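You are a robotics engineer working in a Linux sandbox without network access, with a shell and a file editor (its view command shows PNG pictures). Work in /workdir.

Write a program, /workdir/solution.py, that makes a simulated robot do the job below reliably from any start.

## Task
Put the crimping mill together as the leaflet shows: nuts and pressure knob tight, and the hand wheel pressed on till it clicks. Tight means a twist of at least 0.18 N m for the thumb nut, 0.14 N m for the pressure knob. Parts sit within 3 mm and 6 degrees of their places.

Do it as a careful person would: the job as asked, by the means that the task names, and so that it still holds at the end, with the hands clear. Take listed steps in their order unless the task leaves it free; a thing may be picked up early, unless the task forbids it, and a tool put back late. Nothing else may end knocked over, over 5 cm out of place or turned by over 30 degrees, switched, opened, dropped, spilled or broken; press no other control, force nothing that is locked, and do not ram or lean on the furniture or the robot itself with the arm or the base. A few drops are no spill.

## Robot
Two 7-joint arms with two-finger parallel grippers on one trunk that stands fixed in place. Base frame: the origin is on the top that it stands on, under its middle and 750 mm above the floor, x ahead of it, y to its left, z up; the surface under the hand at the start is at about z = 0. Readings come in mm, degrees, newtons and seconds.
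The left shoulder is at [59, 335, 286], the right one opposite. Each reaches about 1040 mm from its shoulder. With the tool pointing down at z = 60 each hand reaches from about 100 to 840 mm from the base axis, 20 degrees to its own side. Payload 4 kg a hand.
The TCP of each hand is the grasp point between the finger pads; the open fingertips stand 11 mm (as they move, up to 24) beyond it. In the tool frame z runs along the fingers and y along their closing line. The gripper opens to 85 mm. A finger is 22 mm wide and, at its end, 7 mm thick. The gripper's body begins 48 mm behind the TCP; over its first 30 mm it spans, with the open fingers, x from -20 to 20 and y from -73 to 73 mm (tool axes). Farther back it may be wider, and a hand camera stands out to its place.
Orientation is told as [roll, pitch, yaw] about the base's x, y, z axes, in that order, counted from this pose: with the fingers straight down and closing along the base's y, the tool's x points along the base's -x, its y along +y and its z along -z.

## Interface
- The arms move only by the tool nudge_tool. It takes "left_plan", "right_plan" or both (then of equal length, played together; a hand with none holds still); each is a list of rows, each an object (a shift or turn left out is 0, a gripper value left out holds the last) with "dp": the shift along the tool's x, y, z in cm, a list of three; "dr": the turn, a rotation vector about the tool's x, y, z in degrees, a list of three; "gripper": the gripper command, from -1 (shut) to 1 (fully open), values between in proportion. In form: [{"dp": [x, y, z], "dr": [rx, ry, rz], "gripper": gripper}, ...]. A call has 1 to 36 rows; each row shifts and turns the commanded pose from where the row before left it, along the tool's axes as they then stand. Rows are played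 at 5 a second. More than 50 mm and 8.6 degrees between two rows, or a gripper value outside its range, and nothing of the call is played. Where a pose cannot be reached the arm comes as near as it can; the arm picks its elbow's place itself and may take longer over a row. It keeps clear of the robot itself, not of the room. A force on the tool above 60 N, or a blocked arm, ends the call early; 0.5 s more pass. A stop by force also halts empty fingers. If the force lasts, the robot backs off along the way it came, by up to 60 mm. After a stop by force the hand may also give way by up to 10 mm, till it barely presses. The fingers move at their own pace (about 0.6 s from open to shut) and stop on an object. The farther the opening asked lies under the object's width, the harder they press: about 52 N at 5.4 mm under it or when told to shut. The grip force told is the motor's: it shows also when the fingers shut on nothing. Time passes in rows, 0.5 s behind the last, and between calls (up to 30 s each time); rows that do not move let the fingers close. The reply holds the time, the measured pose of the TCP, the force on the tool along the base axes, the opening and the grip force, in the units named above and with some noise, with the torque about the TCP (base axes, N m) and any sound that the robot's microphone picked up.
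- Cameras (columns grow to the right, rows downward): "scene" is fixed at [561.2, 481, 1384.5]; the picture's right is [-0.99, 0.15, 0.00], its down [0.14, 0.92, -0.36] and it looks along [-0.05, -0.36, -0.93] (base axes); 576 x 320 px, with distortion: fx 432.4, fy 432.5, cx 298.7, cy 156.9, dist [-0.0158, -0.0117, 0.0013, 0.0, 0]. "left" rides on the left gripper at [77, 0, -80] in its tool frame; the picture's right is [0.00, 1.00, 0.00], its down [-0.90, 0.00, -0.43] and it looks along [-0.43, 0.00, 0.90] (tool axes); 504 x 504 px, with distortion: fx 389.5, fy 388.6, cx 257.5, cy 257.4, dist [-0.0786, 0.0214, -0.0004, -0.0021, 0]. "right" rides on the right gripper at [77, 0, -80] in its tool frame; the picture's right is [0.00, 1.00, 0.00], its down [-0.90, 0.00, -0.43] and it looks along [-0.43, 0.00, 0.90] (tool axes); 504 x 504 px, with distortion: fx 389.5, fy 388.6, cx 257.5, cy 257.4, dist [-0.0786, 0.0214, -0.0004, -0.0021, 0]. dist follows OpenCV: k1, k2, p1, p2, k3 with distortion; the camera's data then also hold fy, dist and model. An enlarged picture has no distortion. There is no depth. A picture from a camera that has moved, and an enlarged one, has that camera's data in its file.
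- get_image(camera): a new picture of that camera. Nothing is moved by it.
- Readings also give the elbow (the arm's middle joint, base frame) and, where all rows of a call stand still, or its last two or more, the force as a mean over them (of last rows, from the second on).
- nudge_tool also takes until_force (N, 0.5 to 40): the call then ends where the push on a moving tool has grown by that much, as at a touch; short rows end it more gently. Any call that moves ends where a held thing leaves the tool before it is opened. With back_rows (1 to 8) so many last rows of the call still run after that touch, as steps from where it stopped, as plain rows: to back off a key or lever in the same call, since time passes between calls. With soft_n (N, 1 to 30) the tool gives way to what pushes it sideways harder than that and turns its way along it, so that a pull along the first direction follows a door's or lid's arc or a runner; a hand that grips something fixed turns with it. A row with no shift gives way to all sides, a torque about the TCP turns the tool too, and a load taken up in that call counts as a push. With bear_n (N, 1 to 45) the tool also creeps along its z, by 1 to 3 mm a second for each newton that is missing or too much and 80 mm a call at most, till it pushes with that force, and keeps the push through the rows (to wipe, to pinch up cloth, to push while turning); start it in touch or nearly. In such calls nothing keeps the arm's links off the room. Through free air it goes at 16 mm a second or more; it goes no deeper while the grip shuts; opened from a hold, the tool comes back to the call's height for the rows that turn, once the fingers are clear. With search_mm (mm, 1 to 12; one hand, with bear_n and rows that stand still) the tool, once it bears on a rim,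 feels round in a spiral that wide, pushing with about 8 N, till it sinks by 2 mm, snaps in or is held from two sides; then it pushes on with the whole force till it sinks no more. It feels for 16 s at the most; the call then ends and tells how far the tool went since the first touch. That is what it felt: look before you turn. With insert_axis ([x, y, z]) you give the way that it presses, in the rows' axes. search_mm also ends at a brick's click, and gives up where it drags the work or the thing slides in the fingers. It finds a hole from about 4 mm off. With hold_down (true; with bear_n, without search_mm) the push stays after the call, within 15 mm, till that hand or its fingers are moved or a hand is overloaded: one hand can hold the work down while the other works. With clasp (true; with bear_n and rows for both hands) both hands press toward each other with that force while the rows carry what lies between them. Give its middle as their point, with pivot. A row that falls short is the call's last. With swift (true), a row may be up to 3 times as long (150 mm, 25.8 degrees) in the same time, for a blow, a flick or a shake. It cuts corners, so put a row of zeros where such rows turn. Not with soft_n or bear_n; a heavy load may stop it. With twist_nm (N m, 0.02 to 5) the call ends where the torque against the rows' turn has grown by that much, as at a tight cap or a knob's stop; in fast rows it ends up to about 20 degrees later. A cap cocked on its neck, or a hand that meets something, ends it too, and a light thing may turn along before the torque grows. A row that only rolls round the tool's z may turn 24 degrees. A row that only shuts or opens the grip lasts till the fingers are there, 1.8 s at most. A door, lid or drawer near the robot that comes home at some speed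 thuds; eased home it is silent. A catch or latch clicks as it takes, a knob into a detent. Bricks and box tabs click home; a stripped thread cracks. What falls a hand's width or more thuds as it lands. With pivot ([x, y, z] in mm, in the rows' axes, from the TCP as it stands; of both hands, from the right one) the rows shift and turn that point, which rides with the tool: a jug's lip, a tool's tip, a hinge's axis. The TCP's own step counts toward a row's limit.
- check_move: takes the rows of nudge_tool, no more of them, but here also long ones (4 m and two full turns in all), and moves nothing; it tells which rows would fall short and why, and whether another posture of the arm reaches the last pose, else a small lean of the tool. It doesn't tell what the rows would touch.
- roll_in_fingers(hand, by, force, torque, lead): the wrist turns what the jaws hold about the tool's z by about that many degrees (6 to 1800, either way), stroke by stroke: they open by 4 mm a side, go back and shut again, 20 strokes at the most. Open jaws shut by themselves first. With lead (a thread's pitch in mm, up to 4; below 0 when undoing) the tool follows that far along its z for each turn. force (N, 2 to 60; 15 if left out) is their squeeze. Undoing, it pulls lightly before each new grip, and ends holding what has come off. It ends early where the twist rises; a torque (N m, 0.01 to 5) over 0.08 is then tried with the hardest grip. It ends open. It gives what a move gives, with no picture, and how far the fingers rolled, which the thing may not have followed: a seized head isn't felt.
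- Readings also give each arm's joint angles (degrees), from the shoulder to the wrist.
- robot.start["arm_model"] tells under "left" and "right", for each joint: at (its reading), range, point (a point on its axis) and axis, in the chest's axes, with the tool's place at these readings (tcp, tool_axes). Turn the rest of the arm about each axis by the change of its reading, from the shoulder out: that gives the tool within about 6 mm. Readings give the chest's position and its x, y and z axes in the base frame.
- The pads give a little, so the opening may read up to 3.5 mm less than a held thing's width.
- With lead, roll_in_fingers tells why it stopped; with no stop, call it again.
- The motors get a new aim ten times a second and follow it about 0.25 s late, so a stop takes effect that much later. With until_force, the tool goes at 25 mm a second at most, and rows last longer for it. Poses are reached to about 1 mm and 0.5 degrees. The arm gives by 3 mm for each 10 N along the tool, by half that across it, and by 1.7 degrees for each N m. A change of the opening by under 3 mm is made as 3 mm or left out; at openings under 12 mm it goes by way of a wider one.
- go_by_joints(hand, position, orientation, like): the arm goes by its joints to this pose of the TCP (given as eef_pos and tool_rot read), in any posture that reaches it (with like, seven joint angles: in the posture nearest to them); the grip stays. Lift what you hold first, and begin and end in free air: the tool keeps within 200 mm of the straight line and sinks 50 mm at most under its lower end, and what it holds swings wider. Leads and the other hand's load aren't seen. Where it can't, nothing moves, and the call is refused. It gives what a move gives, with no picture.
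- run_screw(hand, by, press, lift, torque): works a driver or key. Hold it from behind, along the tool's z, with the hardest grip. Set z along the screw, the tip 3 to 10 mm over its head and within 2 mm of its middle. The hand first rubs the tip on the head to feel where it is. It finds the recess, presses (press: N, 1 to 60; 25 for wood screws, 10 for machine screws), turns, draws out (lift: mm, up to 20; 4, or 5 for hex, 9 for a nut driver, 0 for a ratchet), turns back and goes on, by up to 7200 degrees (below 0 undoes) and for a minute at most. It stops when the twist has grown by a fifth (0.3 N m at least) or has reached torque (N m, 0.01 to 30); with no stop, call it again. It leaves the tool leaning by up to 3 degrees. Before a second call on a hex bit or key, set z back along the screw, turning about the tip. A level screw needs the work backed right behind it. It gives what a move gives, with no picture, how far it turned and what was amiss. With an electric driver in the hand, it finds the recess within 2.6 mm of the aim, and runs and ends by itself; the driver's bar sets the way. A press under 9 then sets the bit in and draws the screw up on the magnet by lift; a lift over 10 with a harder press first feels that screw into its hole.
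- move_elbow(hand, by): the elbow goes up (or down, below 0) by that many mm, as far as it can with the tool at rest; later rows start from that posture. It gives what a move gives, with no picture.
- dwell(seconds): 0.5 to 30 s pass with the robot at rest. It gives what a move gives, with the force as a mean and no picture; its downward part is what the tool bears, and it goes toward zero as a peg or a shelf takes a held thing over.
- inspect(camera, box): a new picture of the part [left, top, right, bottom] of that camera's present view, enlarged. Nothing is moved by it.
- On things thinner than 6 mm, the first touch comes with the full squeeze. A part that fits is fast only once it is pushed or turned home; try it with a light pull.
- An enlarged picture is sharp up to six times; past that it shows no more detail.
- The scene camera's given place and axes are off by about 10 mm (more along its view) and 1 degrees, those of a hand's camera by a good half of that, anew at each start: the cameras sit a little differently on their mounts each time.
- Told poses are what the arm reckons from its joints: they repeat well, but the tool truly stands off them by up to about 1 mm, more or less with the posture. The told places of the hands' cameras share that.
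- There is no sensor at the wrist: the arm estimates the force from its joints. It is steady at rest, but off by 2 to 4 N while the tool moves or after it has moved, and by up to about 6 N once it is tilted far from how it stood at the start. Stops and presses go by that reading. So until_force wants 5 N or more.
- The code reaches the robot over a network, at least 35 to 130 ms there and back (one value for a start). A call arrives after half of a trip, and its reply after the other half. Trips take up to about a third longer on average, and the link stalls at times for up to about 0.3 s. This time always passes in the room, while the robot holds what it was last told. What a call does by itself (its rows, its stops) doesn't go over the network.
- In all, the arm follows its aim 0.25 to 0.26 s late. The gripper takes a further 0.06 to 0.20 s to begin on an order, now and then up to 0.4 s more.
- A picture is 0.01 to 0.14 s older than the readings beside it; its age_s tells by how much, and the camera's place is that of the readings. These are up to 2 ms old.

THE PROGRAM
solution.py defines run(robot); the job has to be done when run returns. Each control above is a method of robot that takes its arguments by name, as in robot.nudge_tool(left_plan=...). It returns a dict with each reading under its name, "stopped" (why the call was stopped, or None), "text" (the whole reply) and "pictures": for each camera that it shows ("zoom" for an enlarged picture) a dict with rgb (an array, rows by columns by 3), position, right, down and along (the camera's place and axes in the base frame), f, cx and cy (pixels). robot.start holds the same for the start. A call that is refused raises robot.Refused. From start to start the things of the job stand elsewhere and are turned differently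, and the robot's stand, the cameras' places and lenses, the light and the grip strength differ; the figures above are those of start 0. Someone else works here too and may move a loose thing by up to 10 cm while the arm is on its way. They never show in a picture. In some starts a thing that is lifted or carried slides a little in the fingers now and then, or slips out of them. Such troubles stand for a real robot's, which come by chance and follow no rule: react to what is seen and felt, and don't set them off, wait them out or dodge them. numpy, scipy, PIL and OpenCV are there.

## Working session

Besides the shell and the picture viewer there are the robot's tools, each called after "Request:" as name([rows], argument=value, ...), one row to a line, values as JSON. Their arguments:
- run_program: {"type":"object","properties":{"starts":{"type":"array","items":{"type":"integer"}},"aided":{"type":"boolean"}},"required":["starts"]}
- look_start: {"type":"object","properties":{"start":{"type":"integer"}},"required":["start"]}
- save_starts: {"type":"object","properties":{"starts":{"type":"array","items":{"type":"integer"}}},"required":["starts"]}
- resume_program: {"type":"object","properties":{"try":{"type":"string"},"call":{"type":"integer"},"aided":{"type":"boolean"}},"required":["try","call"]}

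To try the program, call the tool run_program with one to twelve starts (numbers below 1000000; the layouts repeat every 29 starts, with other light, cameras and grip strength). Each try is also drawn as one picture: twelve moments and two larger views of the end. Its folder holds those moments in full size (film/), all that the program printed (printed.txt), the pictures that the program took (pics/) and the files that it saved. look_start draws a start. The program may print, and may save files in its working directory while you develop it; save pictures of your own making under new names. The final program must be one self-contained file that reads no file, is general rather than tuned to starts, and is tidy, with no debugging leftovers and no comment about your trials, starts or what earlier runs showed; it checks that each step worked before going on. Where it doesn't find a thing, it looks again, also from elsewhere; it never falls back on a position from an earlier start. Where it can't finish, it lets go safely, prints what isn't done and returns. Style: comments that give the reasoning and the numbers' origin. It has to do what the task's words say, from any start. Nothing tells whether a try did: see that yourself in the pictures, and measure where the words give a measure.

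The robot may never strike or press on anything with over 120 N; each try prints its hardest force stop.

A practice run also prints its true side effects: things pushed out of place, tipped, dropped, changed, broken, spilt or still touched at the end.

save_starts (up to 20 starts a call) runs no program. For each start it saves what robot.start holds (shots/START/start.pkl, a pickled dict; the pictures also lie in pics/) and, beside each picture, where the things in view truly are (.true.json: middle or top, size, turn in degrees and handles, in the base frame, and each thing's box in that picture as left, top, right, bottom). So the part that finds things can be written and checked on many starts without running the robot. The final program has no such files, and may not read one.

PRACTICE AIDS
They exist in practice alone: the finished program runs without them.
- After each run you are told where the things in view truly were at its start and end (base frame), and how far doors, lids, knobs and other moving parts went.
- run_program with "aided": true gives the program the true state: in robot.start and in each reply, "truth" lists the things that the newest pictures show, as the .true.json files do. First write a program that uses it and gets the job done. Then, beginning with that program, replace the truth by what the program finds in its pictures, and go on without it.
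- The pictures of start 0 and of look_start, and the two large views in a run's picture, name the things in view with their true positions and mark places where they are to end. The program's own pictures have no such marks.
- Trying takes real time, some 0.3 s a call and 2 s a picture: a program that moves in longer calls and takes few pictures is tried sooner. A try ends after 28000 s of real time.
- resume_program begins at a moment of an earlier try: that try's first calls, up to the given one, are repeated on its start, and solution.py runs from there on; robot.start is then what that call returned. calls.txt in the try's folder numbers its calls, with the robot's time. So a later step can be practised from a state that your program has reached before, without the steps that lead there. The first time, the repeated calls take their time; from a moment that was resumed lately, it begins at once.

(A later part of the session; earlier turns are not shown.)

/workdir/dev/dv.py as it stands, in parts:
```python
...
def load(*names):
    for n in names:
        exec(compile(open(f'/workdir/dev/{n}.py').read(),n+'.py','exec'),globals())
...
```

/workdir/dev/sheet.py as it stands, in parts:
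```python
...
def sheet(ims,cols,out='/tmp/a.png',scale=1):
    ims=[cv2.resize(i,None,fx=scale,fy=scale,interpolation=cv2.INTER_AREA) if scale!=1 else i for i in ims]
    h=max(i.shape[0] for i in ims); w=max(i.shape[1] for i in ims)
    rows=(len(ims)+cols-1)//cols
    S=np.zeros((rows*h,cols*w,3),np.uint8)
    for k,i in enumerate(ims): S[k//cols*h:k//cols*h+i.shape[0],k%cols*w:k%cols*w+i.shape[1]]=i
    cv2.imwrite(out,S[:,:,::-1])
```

```bash
cd /workdir/dev; cat m2_fit.py; cat dv.py; cat pm.py; cat xlib.py; cat sheet.py
```

```text
# ---------------------------------------------------------------- matching shapes to pictures
class View:
    """An undistorted picture, the pose of its camera (x right, y down, z along) and what blocks its sight."""

    def __init__(self, rgb, focal, centre, camera, blockers=()):
        self.rgb, self.focal, self.centre = rgb, focal, np.array(centre, float)
        self.camera, self.blockers = camera, list(blockers)
        self.size = np.array(rgb.shape[1::-1])
        # The root lifts the edges within black parts to the strength of those within pale ones.
        self.levels = [cv2.GaussianBlur(16 * np.sqrt(rgb.astype(np.float32) + 10), (0, 0), 0.9)]

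    def level(self, n):
        while len(self.levels) <= n:
            self.levels.append(cv2.GaussianBlur(self.levels[-1], (0, 0), 0.8 * 2 ** (len(self.levels) - 1) * 1.7))
        return self.levels[n]

    def project(self, points):
        local = carry(inverse(self.camera), points)
        return self.focal * local[..., :2] / np.maximum(local[..., 2:], 1.0) + self.centre

    def ray(self, pixels):
        pixels = np.asarray(pixels, float)
        local = np.concatenate([(pixels - self.centre) / self.focal, np.ones(pixels.shape[:-1] + (1,))], -1)
        return local @ self.camera[:3, :3].T

    def on_plane(self, pixels, height):
        ray, eye = self.ray(pixels), self.camera[:3, 3]
        return eye + ray * (height - eye[2]) / np.minimum(ray[..., 2:], -1e-3)

    def scale_at(self, point):
        """Pixels for each mm at this point."""
        return self.focal / max(carry(inverse(self.camera), point)[2], 1.0)

    def shows(self, points, others=(), border=4):
        pixels = self.project(points)
        seen = ((pixels > border) & (pixels < self.size - border)).all(1)
        for shape, pose in [*self.blockers, *others]:
            back = inverse(pose)
            seen[seen] = ~shape.hides(carry(back, self.camera[:3, 3]), carry(back, points[seen]), 0.4)
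        return seen

    def edges_of(self, shape, pose, others=()):
        """The shape's edge points that this view shows (own axes) and the edges' normals in the picture."""
        eye = carry(inverse(pose), self.camera[:3, 3])
        points, tangents = shape.edges_from(eye)
        seen = ~shape.hides(eye, points, -0.15) & (np.abs((unit(points - eye) * tangents).sum(1)) < 0.97)
        seen[seen] = self.shows(carry(pose, points[seen]), others)
        points, tangents = points[seen], tangents[seen]
        along = unit(self.project(carry(pose, points + 0.1 * tangents)) - self.project(carry(pose, points)))
        return points, np.c_[-along[:, 1], along[:, 0]]

    def steps_across(self, pixels, normals, reach):
        """The four strongest steps in colour within reach px across each edge point: (offsets, strengths)."""
        level = int(np.clip(np.log2(reach / 6), 0, 3))
        stride, count = 2.0 ** level, int(np.ceil(reach / 2 ** level)) + 2
        offsets = np.arange(-count, count + 1) * stride
        line = pixels[:, None] + offsets[None, :, None] * normals[:, None]
        along = np.c_[normals[:, 1], -normals[:, 0]][:, None] * stride
        profile = sum(cv2.remap(self.level(level), (line + k * along).astype(np.float32), None, cv2.INTER_LINEAR,
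                                borderMode=cv2.BORDER_REPLICATE) for k in (-1.5, 0, 1.5)) / 3
        slope = np.linalg.norm(profile[:, 2:] - profile[:, :-2], axis=2) / 2
        before, here, after = slope[:, :-2], slope[:, 1:-1], slope[:, 2:]
        strength = np.where((here >= before) & (here > after), here, 0)
        place = offsets[2:-2] + stride * np.clip((after - before) / (2 * (2 * here - before - after) + 1e-6), -1, 1)
        best = np.argsort(-strength, axis=1)[:, :4]
        return np.take_along_axis(place, best, 1), np.take_along_axis(strength, best, 1)


FAINT, PLAIN = 1.2, 6.0     # slopes of the lifted picture: what grain gives, and what a plain edge gives at least


class Fit:
    """A pose that was matched; support is the share of the edges in view that lie on a step in colour."""

    def __init__(self, pose, support, count, information):
        self.pose, self.support, self.count, self.information = pose, support, count, information


def fit_edges(shape, pose, views, reach, spread, others=(), expected=None):
    """Moves the shape till its edges lie on the pictures' edges, from within reach mm.

    spread is how far the pose may well lie from the expected one: mm and degrees, in that pose's axes,
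    or a 6 x 6 information matrix.
    """
    expected = pose if expected is None else expected
    prior = spread if np.ndim(spread) == 2 else np.diag(1 / np.square(np.array(spread, float)))
    scales = [view.scale_at(pose[:3, 3]) for view in views]
    reaches = [reach]
    while reaches[-1] * max(scales) > 3:
        reaches.append(reaches[-1] / 2)
    information, agreeing, count = prior * 0, 0.0, 0
    for reach in reaches + reaches[-1:]:
        found = []
        for view, scale in zip(views, scales):
            points, normals = view.edges_of(shape, pose, others)
            if len(points):
                pixels, window = view.project(carry(pose, points)), max(reach * scale, 2.5)
                found.append((view, points, normals, pixels, window, *view.steps_across(pixels, normals, window)))
        if not found:
            return Fit(pose, 0.0, 0, information)
        for _ in range(3):
            information, pull, agreeing, count = np.zeros((6, 6)), np.zeros(6), 0.0, 0
            for view, points, normals, pixels, window, places, strengths in found:
                to_camera = inverse(view.camera) @ pose
                local = carry(to_camera, points)
                now = view.focal * local[:, :2] / local[:, 2:] + view.centre
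                misses = places - ((now - pixels) * normals).sum(1)[:, None]
                # Steps beyond the plain strength count a little more, so that an outline wins over its shadow.
                sure = np.clip((strengths - FAINT) / (PLAIN - FAINT), 0, 1)
                liking = sure * np.maximum(strengths / PLAIN, 1) ** 0.3 * np.exp(-2 * (misses / window) ** 2)
                pick = np.arange(len(points)), liking.argmax(1)
                miss = misses[pick]
                weight = sure[pick] / (1 + (miss / (0.3 * window)) ** 2) ** 2
                # Neighbouring points share their errors, so each counts as if it were 0.5 windows off.
                weight /= (0.5 * window) ** 2
                push = np.c_[normals, -(normals * local[:, :2]).sum(1) / local[:, 2]] * view.focal / local[:, 2:]
                push = push @ to_camera[:3, :3]
                slopes = np.c_[push, np.cross(points, push) * np.pi / 180]
                information += slopes.T @ (slopes * weight[:, None])
                pull += slopes.T @ (weight * miss)
                allowed = max(1.2, 0.2 * view.focal / local[:, 2].mean())
                agreeing += (np.sqrt(sure) * (np.abs(misses) < allowed)).max(1).sum()
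                count += len(points)
            step = np.linalg.solve(information + prior, pull - prior @ twist_of(inverse(expected) @ pose))
            pose = pose @ small_move(step)
    return Fit(pose, agreeing / count, count, information)


import pickle,sys,glob,time
import numpy as np, cv2
from sheet import sheet
np.set_printoptions(precision=2,suppress=True,linewidth=170)
def load(*names):
    for n in names:
        exec(compile(open(f'/workdir/dev/{n}.py').read(),n+'.py','exec'),globals())
def cam_of(p):
    C=np.eye(4); M=np.array([p['right'],p['down'],p['along']]).T
    U,_,V=np.linalg.svd(M); C[:3,:3]=U@V; C[:3,3]=p['position']; return C
def overlay(view,items,scale=1,others=()):
    im=cv2.resize(view.rgb,None,fx=scale,fy=scale,interpolation=cv2.INTER_CUBIC) if scale!=1 else view.rgb.copy()
    im=np.ascontiguousarray(im)
    for k,(sh,T) in enumerate(items):
        pts,_=view.edges_of(sh,T,others)
        for u in view.project(carry(T,pts)):
            u=(u+.5)*scale-.5
            cv2.circle(im,(int(round(u[0]*16)),int(round(u[1]*16))),14,[(0,255,0),(0,80,255),(255,255,0),(255,0,255)][k%4],-1,cv2.LINE_AA,4)
    return im
from dv import *
import dv
load('m0_geom','m2_fit'); globals().update(vars(dv))
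def frame(d):
    s=Shape(2.37)
    s.box(-d['W'],d['W'],-d['D'],d['D'],0,d['t']); s.boxes[0]=(shift(0,0,5),np.array([75,80,5.]))
    for sx in(-1,1):
        for sy in(-1,1):
            s.rectangle(sx*(d['sx']-d['sw']),sx*(d['sx']+d['sw']),sy*(d['sy']-d['sl']),sy*(d['sy']+d['sl']),d['t']-d['sd'])
            s.rectangle(sx*(d['sx']-d['sw2']),sx*(d['sx']+d['sw2']),sy*(d['sy']-d['sl2']),sy*(d['sy']+d['sl2']),d['t'])
            x0,x1,y0,y1=sx*d['px0'],sx*d['px1'],sy*d['py0'],sy*d['py1']; h=d['ph']; c=d['ch']
            s.box(x0,x1,y0,y1,d['t'],h-c,edges=False)
            s.box(x0+sx*d['cx'],x1-sx*d['cx'],y0+sy*d['cy'],y1,d['t'],h,edges=False)
            for x in(x0,x1):
                s.line((x,y0,d['sill']),(x,y0,h-c)); s.line((x,y1,d['t']),(x,y1,h-c)); s.line((x,y0,h-c),(x,y1,h-c))
            s.line((x0,y0,h-c),(x1,y0,h-c))
            s.rectangle(x0+sx*d['cx'],x1-sx*d['cx'],y0+sy*d['cy'],y1,h)
        s.box(sx*d['px0'],sx*d['px1'],-d['py0'],d['py0'],d['t'],d['sill'],edges=False)
        for x in (d['px0'],d['px1']): s.line((sx*x,-d['py0'],d['sill']),(sx*x,d['py0'],d['sill']))
        c=np.array([sx*d['ux'],-sx*d['uy'],0])
        s.rod(c,2,d['ph'],d['uh']-1,d['ur'],rims=(0,0)); s.arc(c+[0,0,d['uh']],2,d['ur2'],least=10)
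    return s
FR=dict(W=75,D=80,t=12,sx=36,sw=2.3,sy=52,sl=16.5,sw2=3.8,sl2=18,sd=1.5,px0=54,px1=66,py0=10.4,py1=30,ph=88,ch=2,cx=1.5,cy=1.5,sill=20,ux=60,uy=20,uh=110,ur=3,ur2=2.2)
def bearing(d,notches):
    s=Shape(1.13); a,b,c,g,h,r=d['a'],d['b'],d['c'],d['g'],d['h']/2,d['r']
    for sy in(-1,1):
        s.box(-a,a,sy*r,sy*c,-h,h,edges=False)
        for sx in(-1,1):
            s.box(sx*g,sx*a,sy*c,sy*b,-h+1.5,h-1.5,edges=False); s.box(sx*(g+1.2),sx*a,sy*c,sy*b,-h,h,edges=False)
            s.line((sx*a,sy*b,-h),(sx*a,sy*b,h)); s.line((sx*g,sy*b,-h+d['cz']),(sx*g,sy*b,h-d['cz']))
            for sz in(-1,1):
                s.line((sx*a,sy*(r if sz in notches else 0),sz*h),(sx*a,sy*b,sz*h))
                s.line((sx*a,sy*b,sz*h),(sx*d['g2'],sy*b,sz*h))
                s.line((sx*g,sy*c,sz*(h-d['cz'])),(sx*g,sy*b,sz*(h-d['cz'])))
        for sz in(-1,1):
            s.line((-g,sy*c,sz*h),(g,sy*c,sz*h))
            if sz in notches: s.line((-a,sy*r,sz*h),(a,sy*r,sz*h))
    s.box(-a,a,-r,r,-h+r*(-1 in notches),h-r*(1 in notches),edges=False)
    for sz in notches:
        for sx in(-1,1): s.arc(np.array([sx*a,0,sz*(h+d['o'])]),0,np.hypot(r,d['o']),*((200,340) if sz>0 else (20,160)))
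    return s
BE=dict(a=9.5,b=14,c=10,g=6.4,g2=7.5,cz=1.5,r=4,o=0.1)
def guide(d):
    s=Shape(1.13); s.box(-d['a'],d['a'],-d['b'],d['b'],10-d['h'],10); s.box(-d['ta'],d['ta'],-d['tb'],d['tb'],d['z0'],10-d['h']); return s
def table(d,slots):
    s=Shape(2.37); s.box(-d['a'],d['a'],-d['b'],d['b'],41-d['t'],41)
    for sx in(-1,1):
        s.box(sx*(d['lx']-d['lw']),sx*(d['lx']+d['lw']),-d['ll'],d['ll'],d['z0'],41-d['t'])
        if slots:
            s.rectangle(sx*d['sx']-d['sw2'],sx*d['sx']+d['sw2'],d['sy']-d['sl2'],d['sy']+d['sl2'],41)
            s.rectangle(sx*d['sx']-d['sw'],sx*d['sx']+d['sw'],d['sy']-d['sl'],d['sy']+d['sl'],41-d['sd'])
    if slots: s.boxes[0]=(shift(0,0,37),np.array([48,25,2.]))
    return s
def bar(d):
    s=Shape(2.37); s.box(-d['a'],d['a'],-d['b'],d['b'],-d['h'],d['h'])
    for sx in(-1,1): s.box(sx*d['a'],sx*d['a2'],-d['b2'],d['b2'],-d['h'],d['h'])
    return s
def yoke(d):
    s=Shape(2.37); s.box(-d['a'],d['a'],-d['b'],d['b'],-d['h'],d['h'])
    for sx in(-1,1): s.arc(np.array([sx*d['ux'],-sx*d['uy'],d['h']]),2,d['r'],least=16)
    s.arc(np.array([0,0,d['h']]),2,d['r0'],least=16)
    return s
O=np.zeros(3)
def roller(d,low):
    s=Shape(1.87); s.rod(O,0,-d['b'],d['b'],d['R']); s.rod(O,0,-d['g0'],-d['b'],d['r'],rims=(0,0)); s.rod(O,0,-d['g1'],-d['g0'],d['G'])
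    if low:
        s.rod(O,0,d['b'],d['c0'],d['r'],rims=(0,0)); s.rod(O,0,d['c0'],d['c1'],d['C']); s.rod(O,0,d['c1'],d['e'],d['r'],rims=(0,1))
    else: s.rod(O,0,d['b'],d['e'],d['r'],rims=(0,1))
    return s
def nut(d):
    s=Shape(1.13); s.rod(O,2,15-d['h'],15-d['c'],d['R'],rims=(1,0)); s.arc(np.array([0,0,15]),2,d['R2']); s.arc(np.array([0,0,15]),2,d['r']); s.rod(O,2,0,15-d['h'],d['B'],rims=(1,0)); return s
def knob(d):
    s=Shape(1.13); s.rod(O,2,-d['h'],-d['c'],d['R'],rims=(1,0)); s.arc(O,2,d['R2']); s.rod(O,2,-d['L'],-d['h'],d['r'],rims=(1,0)); return s
def wheel(d):
    s=Shape(1.13); s.rod(O,0,-d['h'],d['h'],d['R']); s.arc(EX*d['h'],0,d['r']); s.arc(-EX*d['h'],0,d['r2']); s.rod(EZ*d['k'],0,d['h'],d['e'],d['kr'],rims=(0,0)); s.arc(EZ*d['k']+EX*d['e2'],0,d['kr2']); return s
import numpy as np, time, pickle, cv2
from scipy.spatial.transform import Rotation as Rot
R0=np.diag([-1.,1,-1])
def rpy2R(o): return Rot.from_euler('xyz',o,degrees=True).as_matrix()@R0
def R2rpy(R): return Rot.from_matrix(R@R0).as_euler('xyz',degrees=True)
CAM=np.array([77.,0,-80])
class X:
    def __init__(s,robot):
        s.r=robot; s.st=dict(robot.start); s.log=[]
    def up(s,r):
        for k,v in r.items():
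            if k not in('pictures',): s.st[k]=v
        return r
    def pose(s,h): return np.array(s.st[h+'_eef_pos']),rpy2R(s.st[h+'_tool_rot'])
    def rows(s,h,p,R,step=40,turn=8,dyaw=None):
        p0,Ra=s.pose(h); p=np.array(p,float)
        a=R2rpy(Ra); b=R2rpy(R)
        j7=s.st[h+'_joint angles'][6]; sg=1 if h=='right' else -1
        az=lambda q:np.degrees(np.arctan2(q[1]+335*sg,q[0]-59))
        d=(b[2]-a[2]+180)%360-180
        j=j7+sg*(d-az(p)+az(p0))
        if j>178: d-=360*sg
        elif j<-178: d+=360*sg
        b[2]=a[2]+d
        n=int(max(1,np.ceil(np.linalg.norm(p-p0)/step),np.ceil(np.linalg.norm(b-a)/turn)))
        out=[]; pp,RR=p0,Ra
        for i in range(1,n+1):
            q=p0+(p-p0)*i/n; Q=rpy2R(a+(b-a)*i/n)
            out.append({'dp':(RR.T@(q-pp)/10).tolist(),'dr':Rot.from_matrix(RR.T@Q).as_rotvec(degrees=True).tolist()})
            pp,RR=q,Q
        return out
    def move(s,h,p,R,grip=None,step=40,turn=8,**kw):
        rows=s.rows(h,p,R,step,turn)
        if grip is not None: rows[0]['gripper']=grip/42.5-1
        for i in range(0,len(rows),36):
            r=s.up(s.r.nudge_tool(**{h+'_plan':rows[i:i+36]},**kw))
        return r
    def grip(s,h,w):
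        return s.up(s.r.nudge_tool(**{h+'_plan':[{'gripper':w/42.5-1}]}))
    def aim(s,h,pt,yaw,dist,pitch=0):
        R=rpy2R([0,pitch,yaw]); along=R@np.array([-.43,0,.903])
        return s.move(h,np.array(pt)-along*dist-R@CAM,R)
    def shot(s,h,tag,box=None):
        r=s.r.get_image(camera=h) if box is None else s.r.inspect(camera=h,box=box)
        pic=dict(r['pictures'][h if box is None else 'zoom'])
        pic['tag']=tag; pic['hand']=h
        if h!='scene':
            pic['p'],pic['R']=s.pose(h); pic['w']=s.st[h+'_width']; pic['q']=s.st[h+'_joint angles']
        pic['truth']=r.get('truth')
        s.log.append(pic); return pic
    def save(s):
        pickle.dump(s.log,open('log.pkl','wb'))
import pickle,cv2,numpy as np,sys
def sheet(ims,cols,out='/tmp/a.png',scale=1):
    ims=[cv2.resize(i,None,fx=scale,fy=scale,interpolation=cv2.INTER_AREA) if scale!=1 else i for i in ims]
    h=max(i.shape[0] for i in ims); w=max(i.shape[1] for i in ims)
    rows=(len(ims)+cols-1)//cols
    S=np.zeros((rows*h,cols*w,3),np.uint8)
    for k,i in enumerate(ims): S[k//cols*h:k//cols*h+i.shape[0],k%cols*w:k%cols*w+i.shape[1]]=i
    cv2.imwrite(out,S[:,:,::-1])
```

View /workdir/dev/leaflet.png

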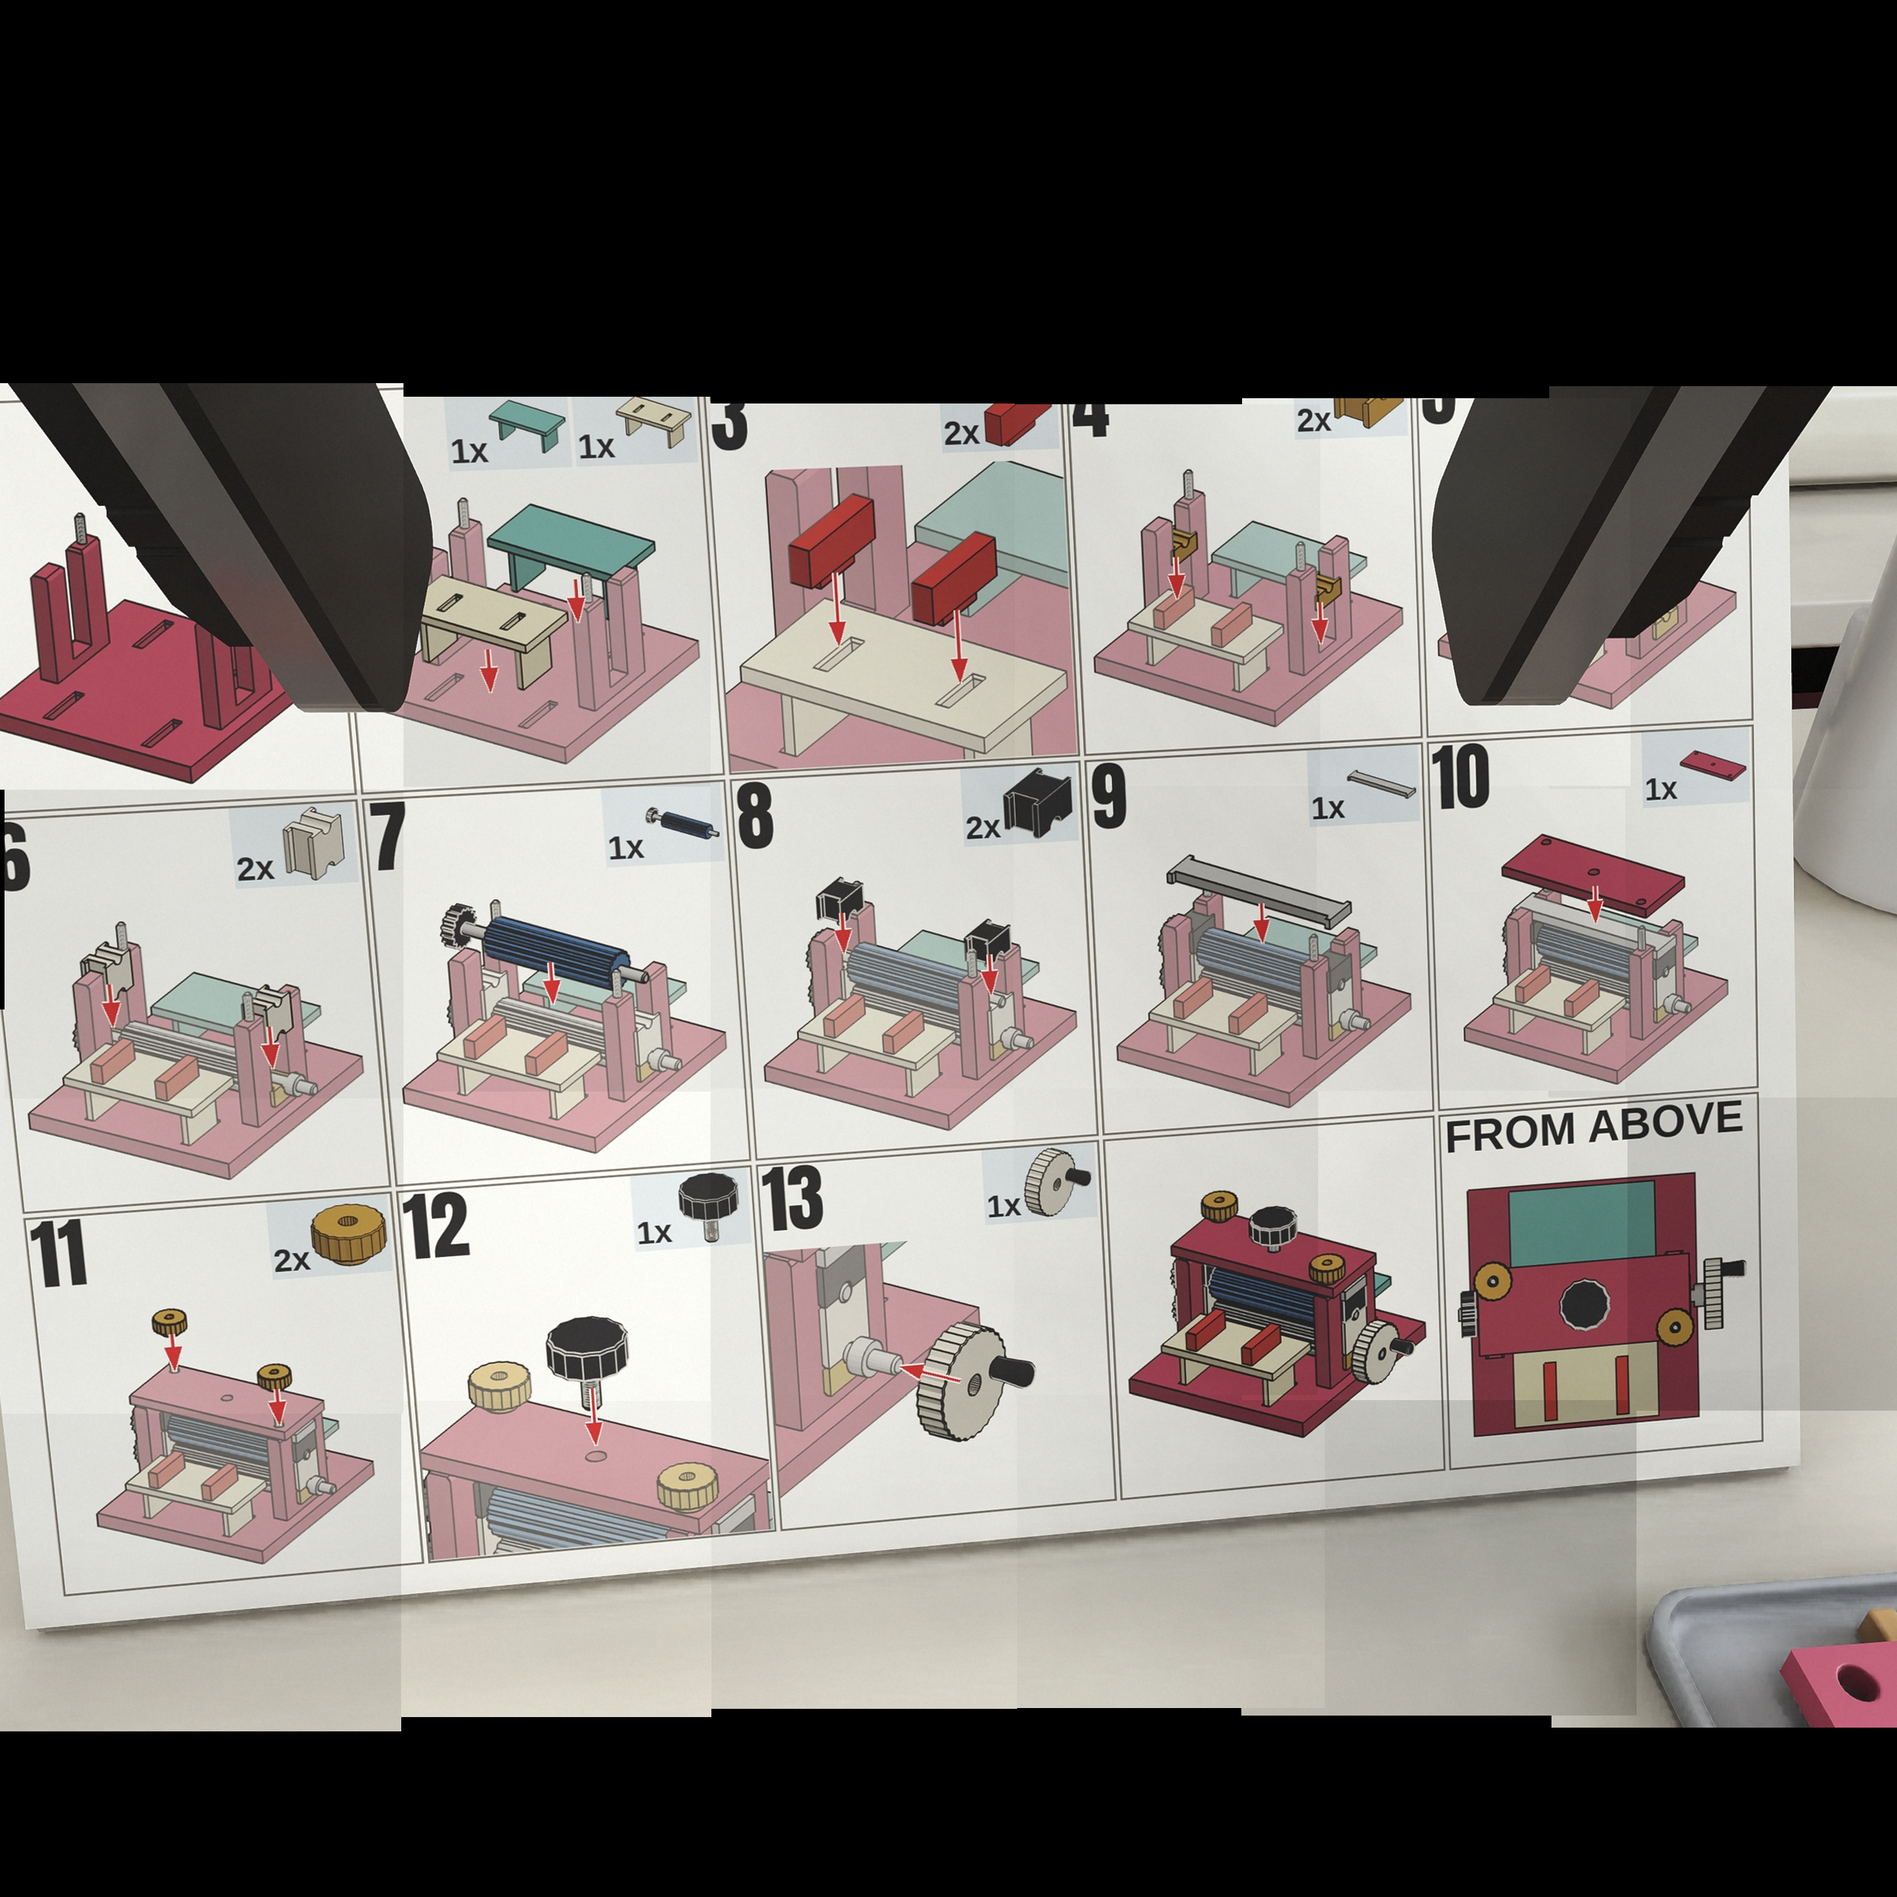

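```bash
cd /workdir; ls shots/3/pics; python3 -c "
import json
d=json.load(open('shots/3/pics/000_scene.true.json'))
print(json.dumps(d)[:3500])
"; cat runs/010_start3/printed.txt | head -30
```

```text
000_left.json
000_left.png
000_left.true.json
000_right.json
000_right.png
000_right.true.json
000_scene.json
000_scene.png
000_scene.true.json
{"time_s": 0.0, "things": [{"name": "mill frame", "centre": [544.0, -120.0, 55.0], "size": [150.0, 160.0, 110.0], "yaw": -112.0, "tilt": 0, "foot_top_z": [0.0, 110.0], "box": [254, 111, 332, 187]}, {"name": "low bearing", "centre": [591.0, -352.0, 11.0], "size": [19.0, 28.0, 12.0], "yaw": -83.0, "tilt": 0, "foot_top_z": [5.0, 17.0], "box": [199, 155, 208, 167]}, {"name": "low bearing", "centre": [677.0, -401.0, 11.0], "size": [19.0, 28.0, 12.0], "yaw": 3.0, "tilt": 0, "foot_top_z": [5.0, 17.0], "box": [175, 189, 188, 197]}, {"name": "middle bearing", "centre": [374.0, -333.0, 14.0], "size": [19.0, 28.0, 27.0], "yaw": -102.0, "tilt": 0, "foot_top_z": [0.0, 27.0], "box": [214, 79, 225, 93]}, {"name": "middle bearing", "centre": [640.0, -351.0, 19.0], "size": [19.0, 28.0, 27.0], "yaw": -86.0, "tilt": 0, "foot_top_z": [5.0, 32.0], "box": [196, 172, 206, 186]}, {"name": "top bearing", "centre": [648.0, -520.0, 14.0], "size": [19.0, 28.0, 18.0], "yaw": -4.0, "tilt": 0, "foot_top_z": [5.0, 23.0], "box": [129, 175, 144, 185]}, {"name": "top bearing", "centre": [568.0, -435.0, 14.0], "size": [19.0, 28.0, 18.0], "yaw": 99.0, "tilt": 0, "foot_top_z": [5.0, 23.0], "box": [168, 145, 178, 158]}, {"name": "lower roller", "centre": [496.0, -372.0, 25.0], "size": [27.0, 27.0, 175.0], "yaw": 168.0, "tilt": 90, "foot_top_z": [10.0, 40.0], "box": [167, 112, 231, 134]}, {"name": "upper roller", "centre": [428.0, -369.0, 25.0], "size": [27.0, 27.0, 153.0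], "yaw": 168.0, "tilt": 90, "foot_top_z": [10.0, 40.0], "box": [175, 90, 231, 112]}, {"name": "pressure bar", "centre": [490.0, 147.0, 18.0], "size": [141.0, 28.0, 8.0], "yaw": 89.0, "tilt": 0, "foot_top_z": [14.0, 22.0], "box": [369, 125, 423, 138]}, {"name": "top yoke", "centre": [415.0, 149.0, 18.0], "size": [140.0, 56.0, 8.0], "yaw": 89.0, "tilt": 0, "foot_top_z": [14.0, 22.0], "box": [369, 94, 422, 117]}, {"name": "feed table", "centre": [565.0, 141.0, 25.0], "size": [96.0, 50.0, 41.0], "yaw": 89.0, "tilt": 0, "foot_top_z": [5.0, 46.0], "box": [376, 145, 416, 167]}, {"name": "delivery table", "centre": [633.0, 140.0, 25.0], "size": [96.0, 50.0, 41.0], "yaw": 89.0, "tilt": 0, "foot_top_z": [5.0, 46.0], "box": [376, 170, 416, 193]}, {"name": "paper guide", "centre": [697.0, -446.0, 10.0], "size": [8.0, 38.0, 20.0], "yaw": -31.0, "tilt": 0, "foot_top_z": [0.0, 20.0], "box": [155, 194, 170, 205]}, {"name": "paper guide", "centre": [471.0, -267.0, 15.0], "size": [8.0, 38.0, 20.0], "yaw": -165.0, "tilt": 1, "foot_top_z": [5.0, 25.0], "box": [232, 115, 247, 122]}, {"name": "thumb nut", "centre": [625.0, 302.0, 13.0], "size": [26.0, 26.0, 15.0], "yaw": -153.0, "tilt": 0, "foot_top_z": [5.0, 20.0], "box": [452, 179, 463, 189]}]}
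time_s: 14.9
left_eef_pos: [519.5, 149.6, 229.8]
left_tool_rot: [-0.1, -64.9, -90.1]
left_wrist_force: [-1.3, 3.3, -3.0]
left_moment: [-0.63, -0.22, 0.04]
left_width: 85.3
left_grip_force: 0.1
left_joint angles: [-10.6, 40.5, 2.7, 100.6, -65.6, 79.5, -38.2]
left_elbow: [328.0, 386.0, 604.9]
right_eef_pos: [520.2, -129.8, 201.1]
right_tool_rot: [0.0, -0.1, -179.9]
right_wrist_force: [1.2, -0.1, 0.2]
right_moment: [0.06, 0.13, -0.07]
right_width: 85.3
right_grip_force: 0.1
right_joint angles: [6.5, 34.4, -28.1, 83.5, 16.8, 66.4, -37.0]
right_elbow: [293.8, -309.8, 635.0]
left joints allow a turn about the tool's z of: [320.0, -140.0]
chest position: [-0.1, 0.1, 285.8]
chest axes: [[1.0, 0.0, -0.0001], [0.0, 1.0, -0.0001], [0.0001, 0.0001, 1.0]]
{'stopped': None, 'text': 'every row is in reach', 'every row is in reach': '', 'pictures': {}}
{'stopped': None, 'text': 'right hand would fall short: row 2, 3 (row 2: joint 4 at its end (1 is at the shoulder); short by 607.0 mm and 0.0 degrees; another posture of the arm reaches the last pose)', 'right hand would fall short': 'row 2, 3 (row 2: joint 4 at its end (1 is at the shoulder); short by 607.0 mm and 0.0 degrees; another posture of the arm reaches the last pose)', 'pictures': {}}
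{'stopped': None, 'text': 'every row is in reach', 'every row is in reach': '', 'pictures': {}}
{'stopped': None, 'text': 'right hand would fall short: row 1 (row 1: joint 6, 7 at its end (1 is at the shoulder); short by 1.0 mm and 32.0 degrees; another posture of the arm reaches the last pose)', 'right hand would fall short': 'row 1 (row 1: joint 6, 7 at its end (1 is at the shoulder); short by 1.0 mm and 32.0 degrees; another posture of the arm reaches the last pose)', 'pictures': {}}
{'stopped': None, 'text': 'every row is in reach', 'every row is in reach': '', 'pictures': {}}
 angles: [19.8, 31.5, -5.7, 84.3, 3.2, 64.4, -115.9]
right_elbow: [268.1, -260.9, 645.0]
right hand out of reach, approached as far as the arm can: row 1
chest position: [-0.1, 0.1, 285.8]
chest axes: [[1.0, 0.0, 0.0], [0.0, 1.0, 0.0], [0.0, 0.0, 1.0]]
```

```bash
cd /workdir/dev; cat > t.py <<'E'
from dv import *
ims=[]
for s in (0,3,4,10,15,19,24,26):
    st=pickle.load(open(f'../shots/{s}/start.pkl','rb'))
    ims.append(st['pictures']['scene']['rgb'])
sheet(ims,2,scale=1.5)
st=pickle.load(open(f'../shots/3/start.pkl','rb'))
print(st.keys()); print(st['arm_model']); print({k:v for k,v in st['pictures']['right'].items() if k!='rgb'})
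E
python3 t.py
```

```text
dict_keys(['stopped', 'text', 'time_s', 'left_eef_pos', 'left_tool_rot', 'left_wrist_force', 'left_moment', 'left_width', 'left_grip_force', 'left_joint angles', 'left_elbow', 'right_eef_pos', 'right_tool_rot', 'right_wrist_force', 'right_moment', 'right_width', 'right_grip_force', 'right_joint angles', 'right_elbow', 'chest position', 'chest axes', 'pictures', 'arm_model'])
{'left': {'at': [-0.46, 23.17, -38.42, 93.41, 15.19, 68.87, 138.92], 'range': [[-175.0, 175.0], [-126.0, 126.0], [-175.0, 175.0], [2.0, 145.0], [-175.0, 175.0], [-117.0, 117.0], [-175.0, 175.0]], 'point': [[60.0, 330.0, -128.3], [60.0, 335.4, 0.0], [142.7, 342.4, 193.4], [221.9, 338.1, 388.4], [364.3, 204.9, 314.4], [438.4, 139.7, 276.0], [438.0, 139.7, 108.6]], 'axis': [[0.0, 0.0, -1.0], [-0.0081, 1.0, 0.0], [0.3935, 0.0032, 0.9193], [0.5649, 0.7881, -0.2445], [0.7006, -0.6147, -0.3624], [0.6594, 0.7518, -0.0003], [-0.0017, 0.0011, -1.0]], 'slides': [False, False, False, False, False, False, False], 'tcp': [437.7, 139.9, -33.5], 'tool_axes': [[-1.0, 0.003, 0.0017], [0.0031, 1.0, 0.0011], [-0.0017, 0.0011, -1.0]]}, 'right': {'at': [-43.41, 40.32, -86.25, 94.17, 40.48, 84.34, 133.51], 'range': [[-175.0, 175.0], [-126.0, 126.0], [-175.0, 175.0], [2.0, 145.0], [-175.0, 175.0], [-117.0, 117.0], [-175.0, 175.0]], 'point': [[60.0, -330.0, -128.3], [56.3, -333.9, 0.0], [150.8, -432.1, 160.4], [246.5, -522.0, 325.0], [386.2, -368.1, 308.7], [458.7, -291.5, 298.4], [458.7, -291.4, 130.9]], 'axis': [[0.0, 0.0, 1.0], [0.6872, 0.7264, 0.0], [-0.47, 0.4447, -0.7625], [-0.5078, 0.5704, 0.6457], [-0.6859, -0.7211, 0.0976], [-0.7246, 0.6891, -0.0005], [-0.001, -0.0003, 1.0]], 'slides': [False, False, False, False, False, False, False], 'tcp': [458.9, -291.3, -11.1], 'tool_axes': [[-1.0, 0.0008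, -0.001], [0.0008, 1.0, 0.0003], [0.001, 0.0003, -1.0]]}}
{'position': array([ 382.1, -290.6,  354.4]), 'right': array([0., 1., 0.]), 'down': array([ 0.9 , -0.  ,  0.43]), 'along': array([ 0.43, -0.  , -0.9 ]), 'f': 389.5, 'cx': 257.5, 'cy': 257.4, 'fy': 388.6, 'dist': array([-0.08,  0.02, -0.  , -0.  ,  0.  ]), 'model': 'radial', 'age_s': 0.049}
```

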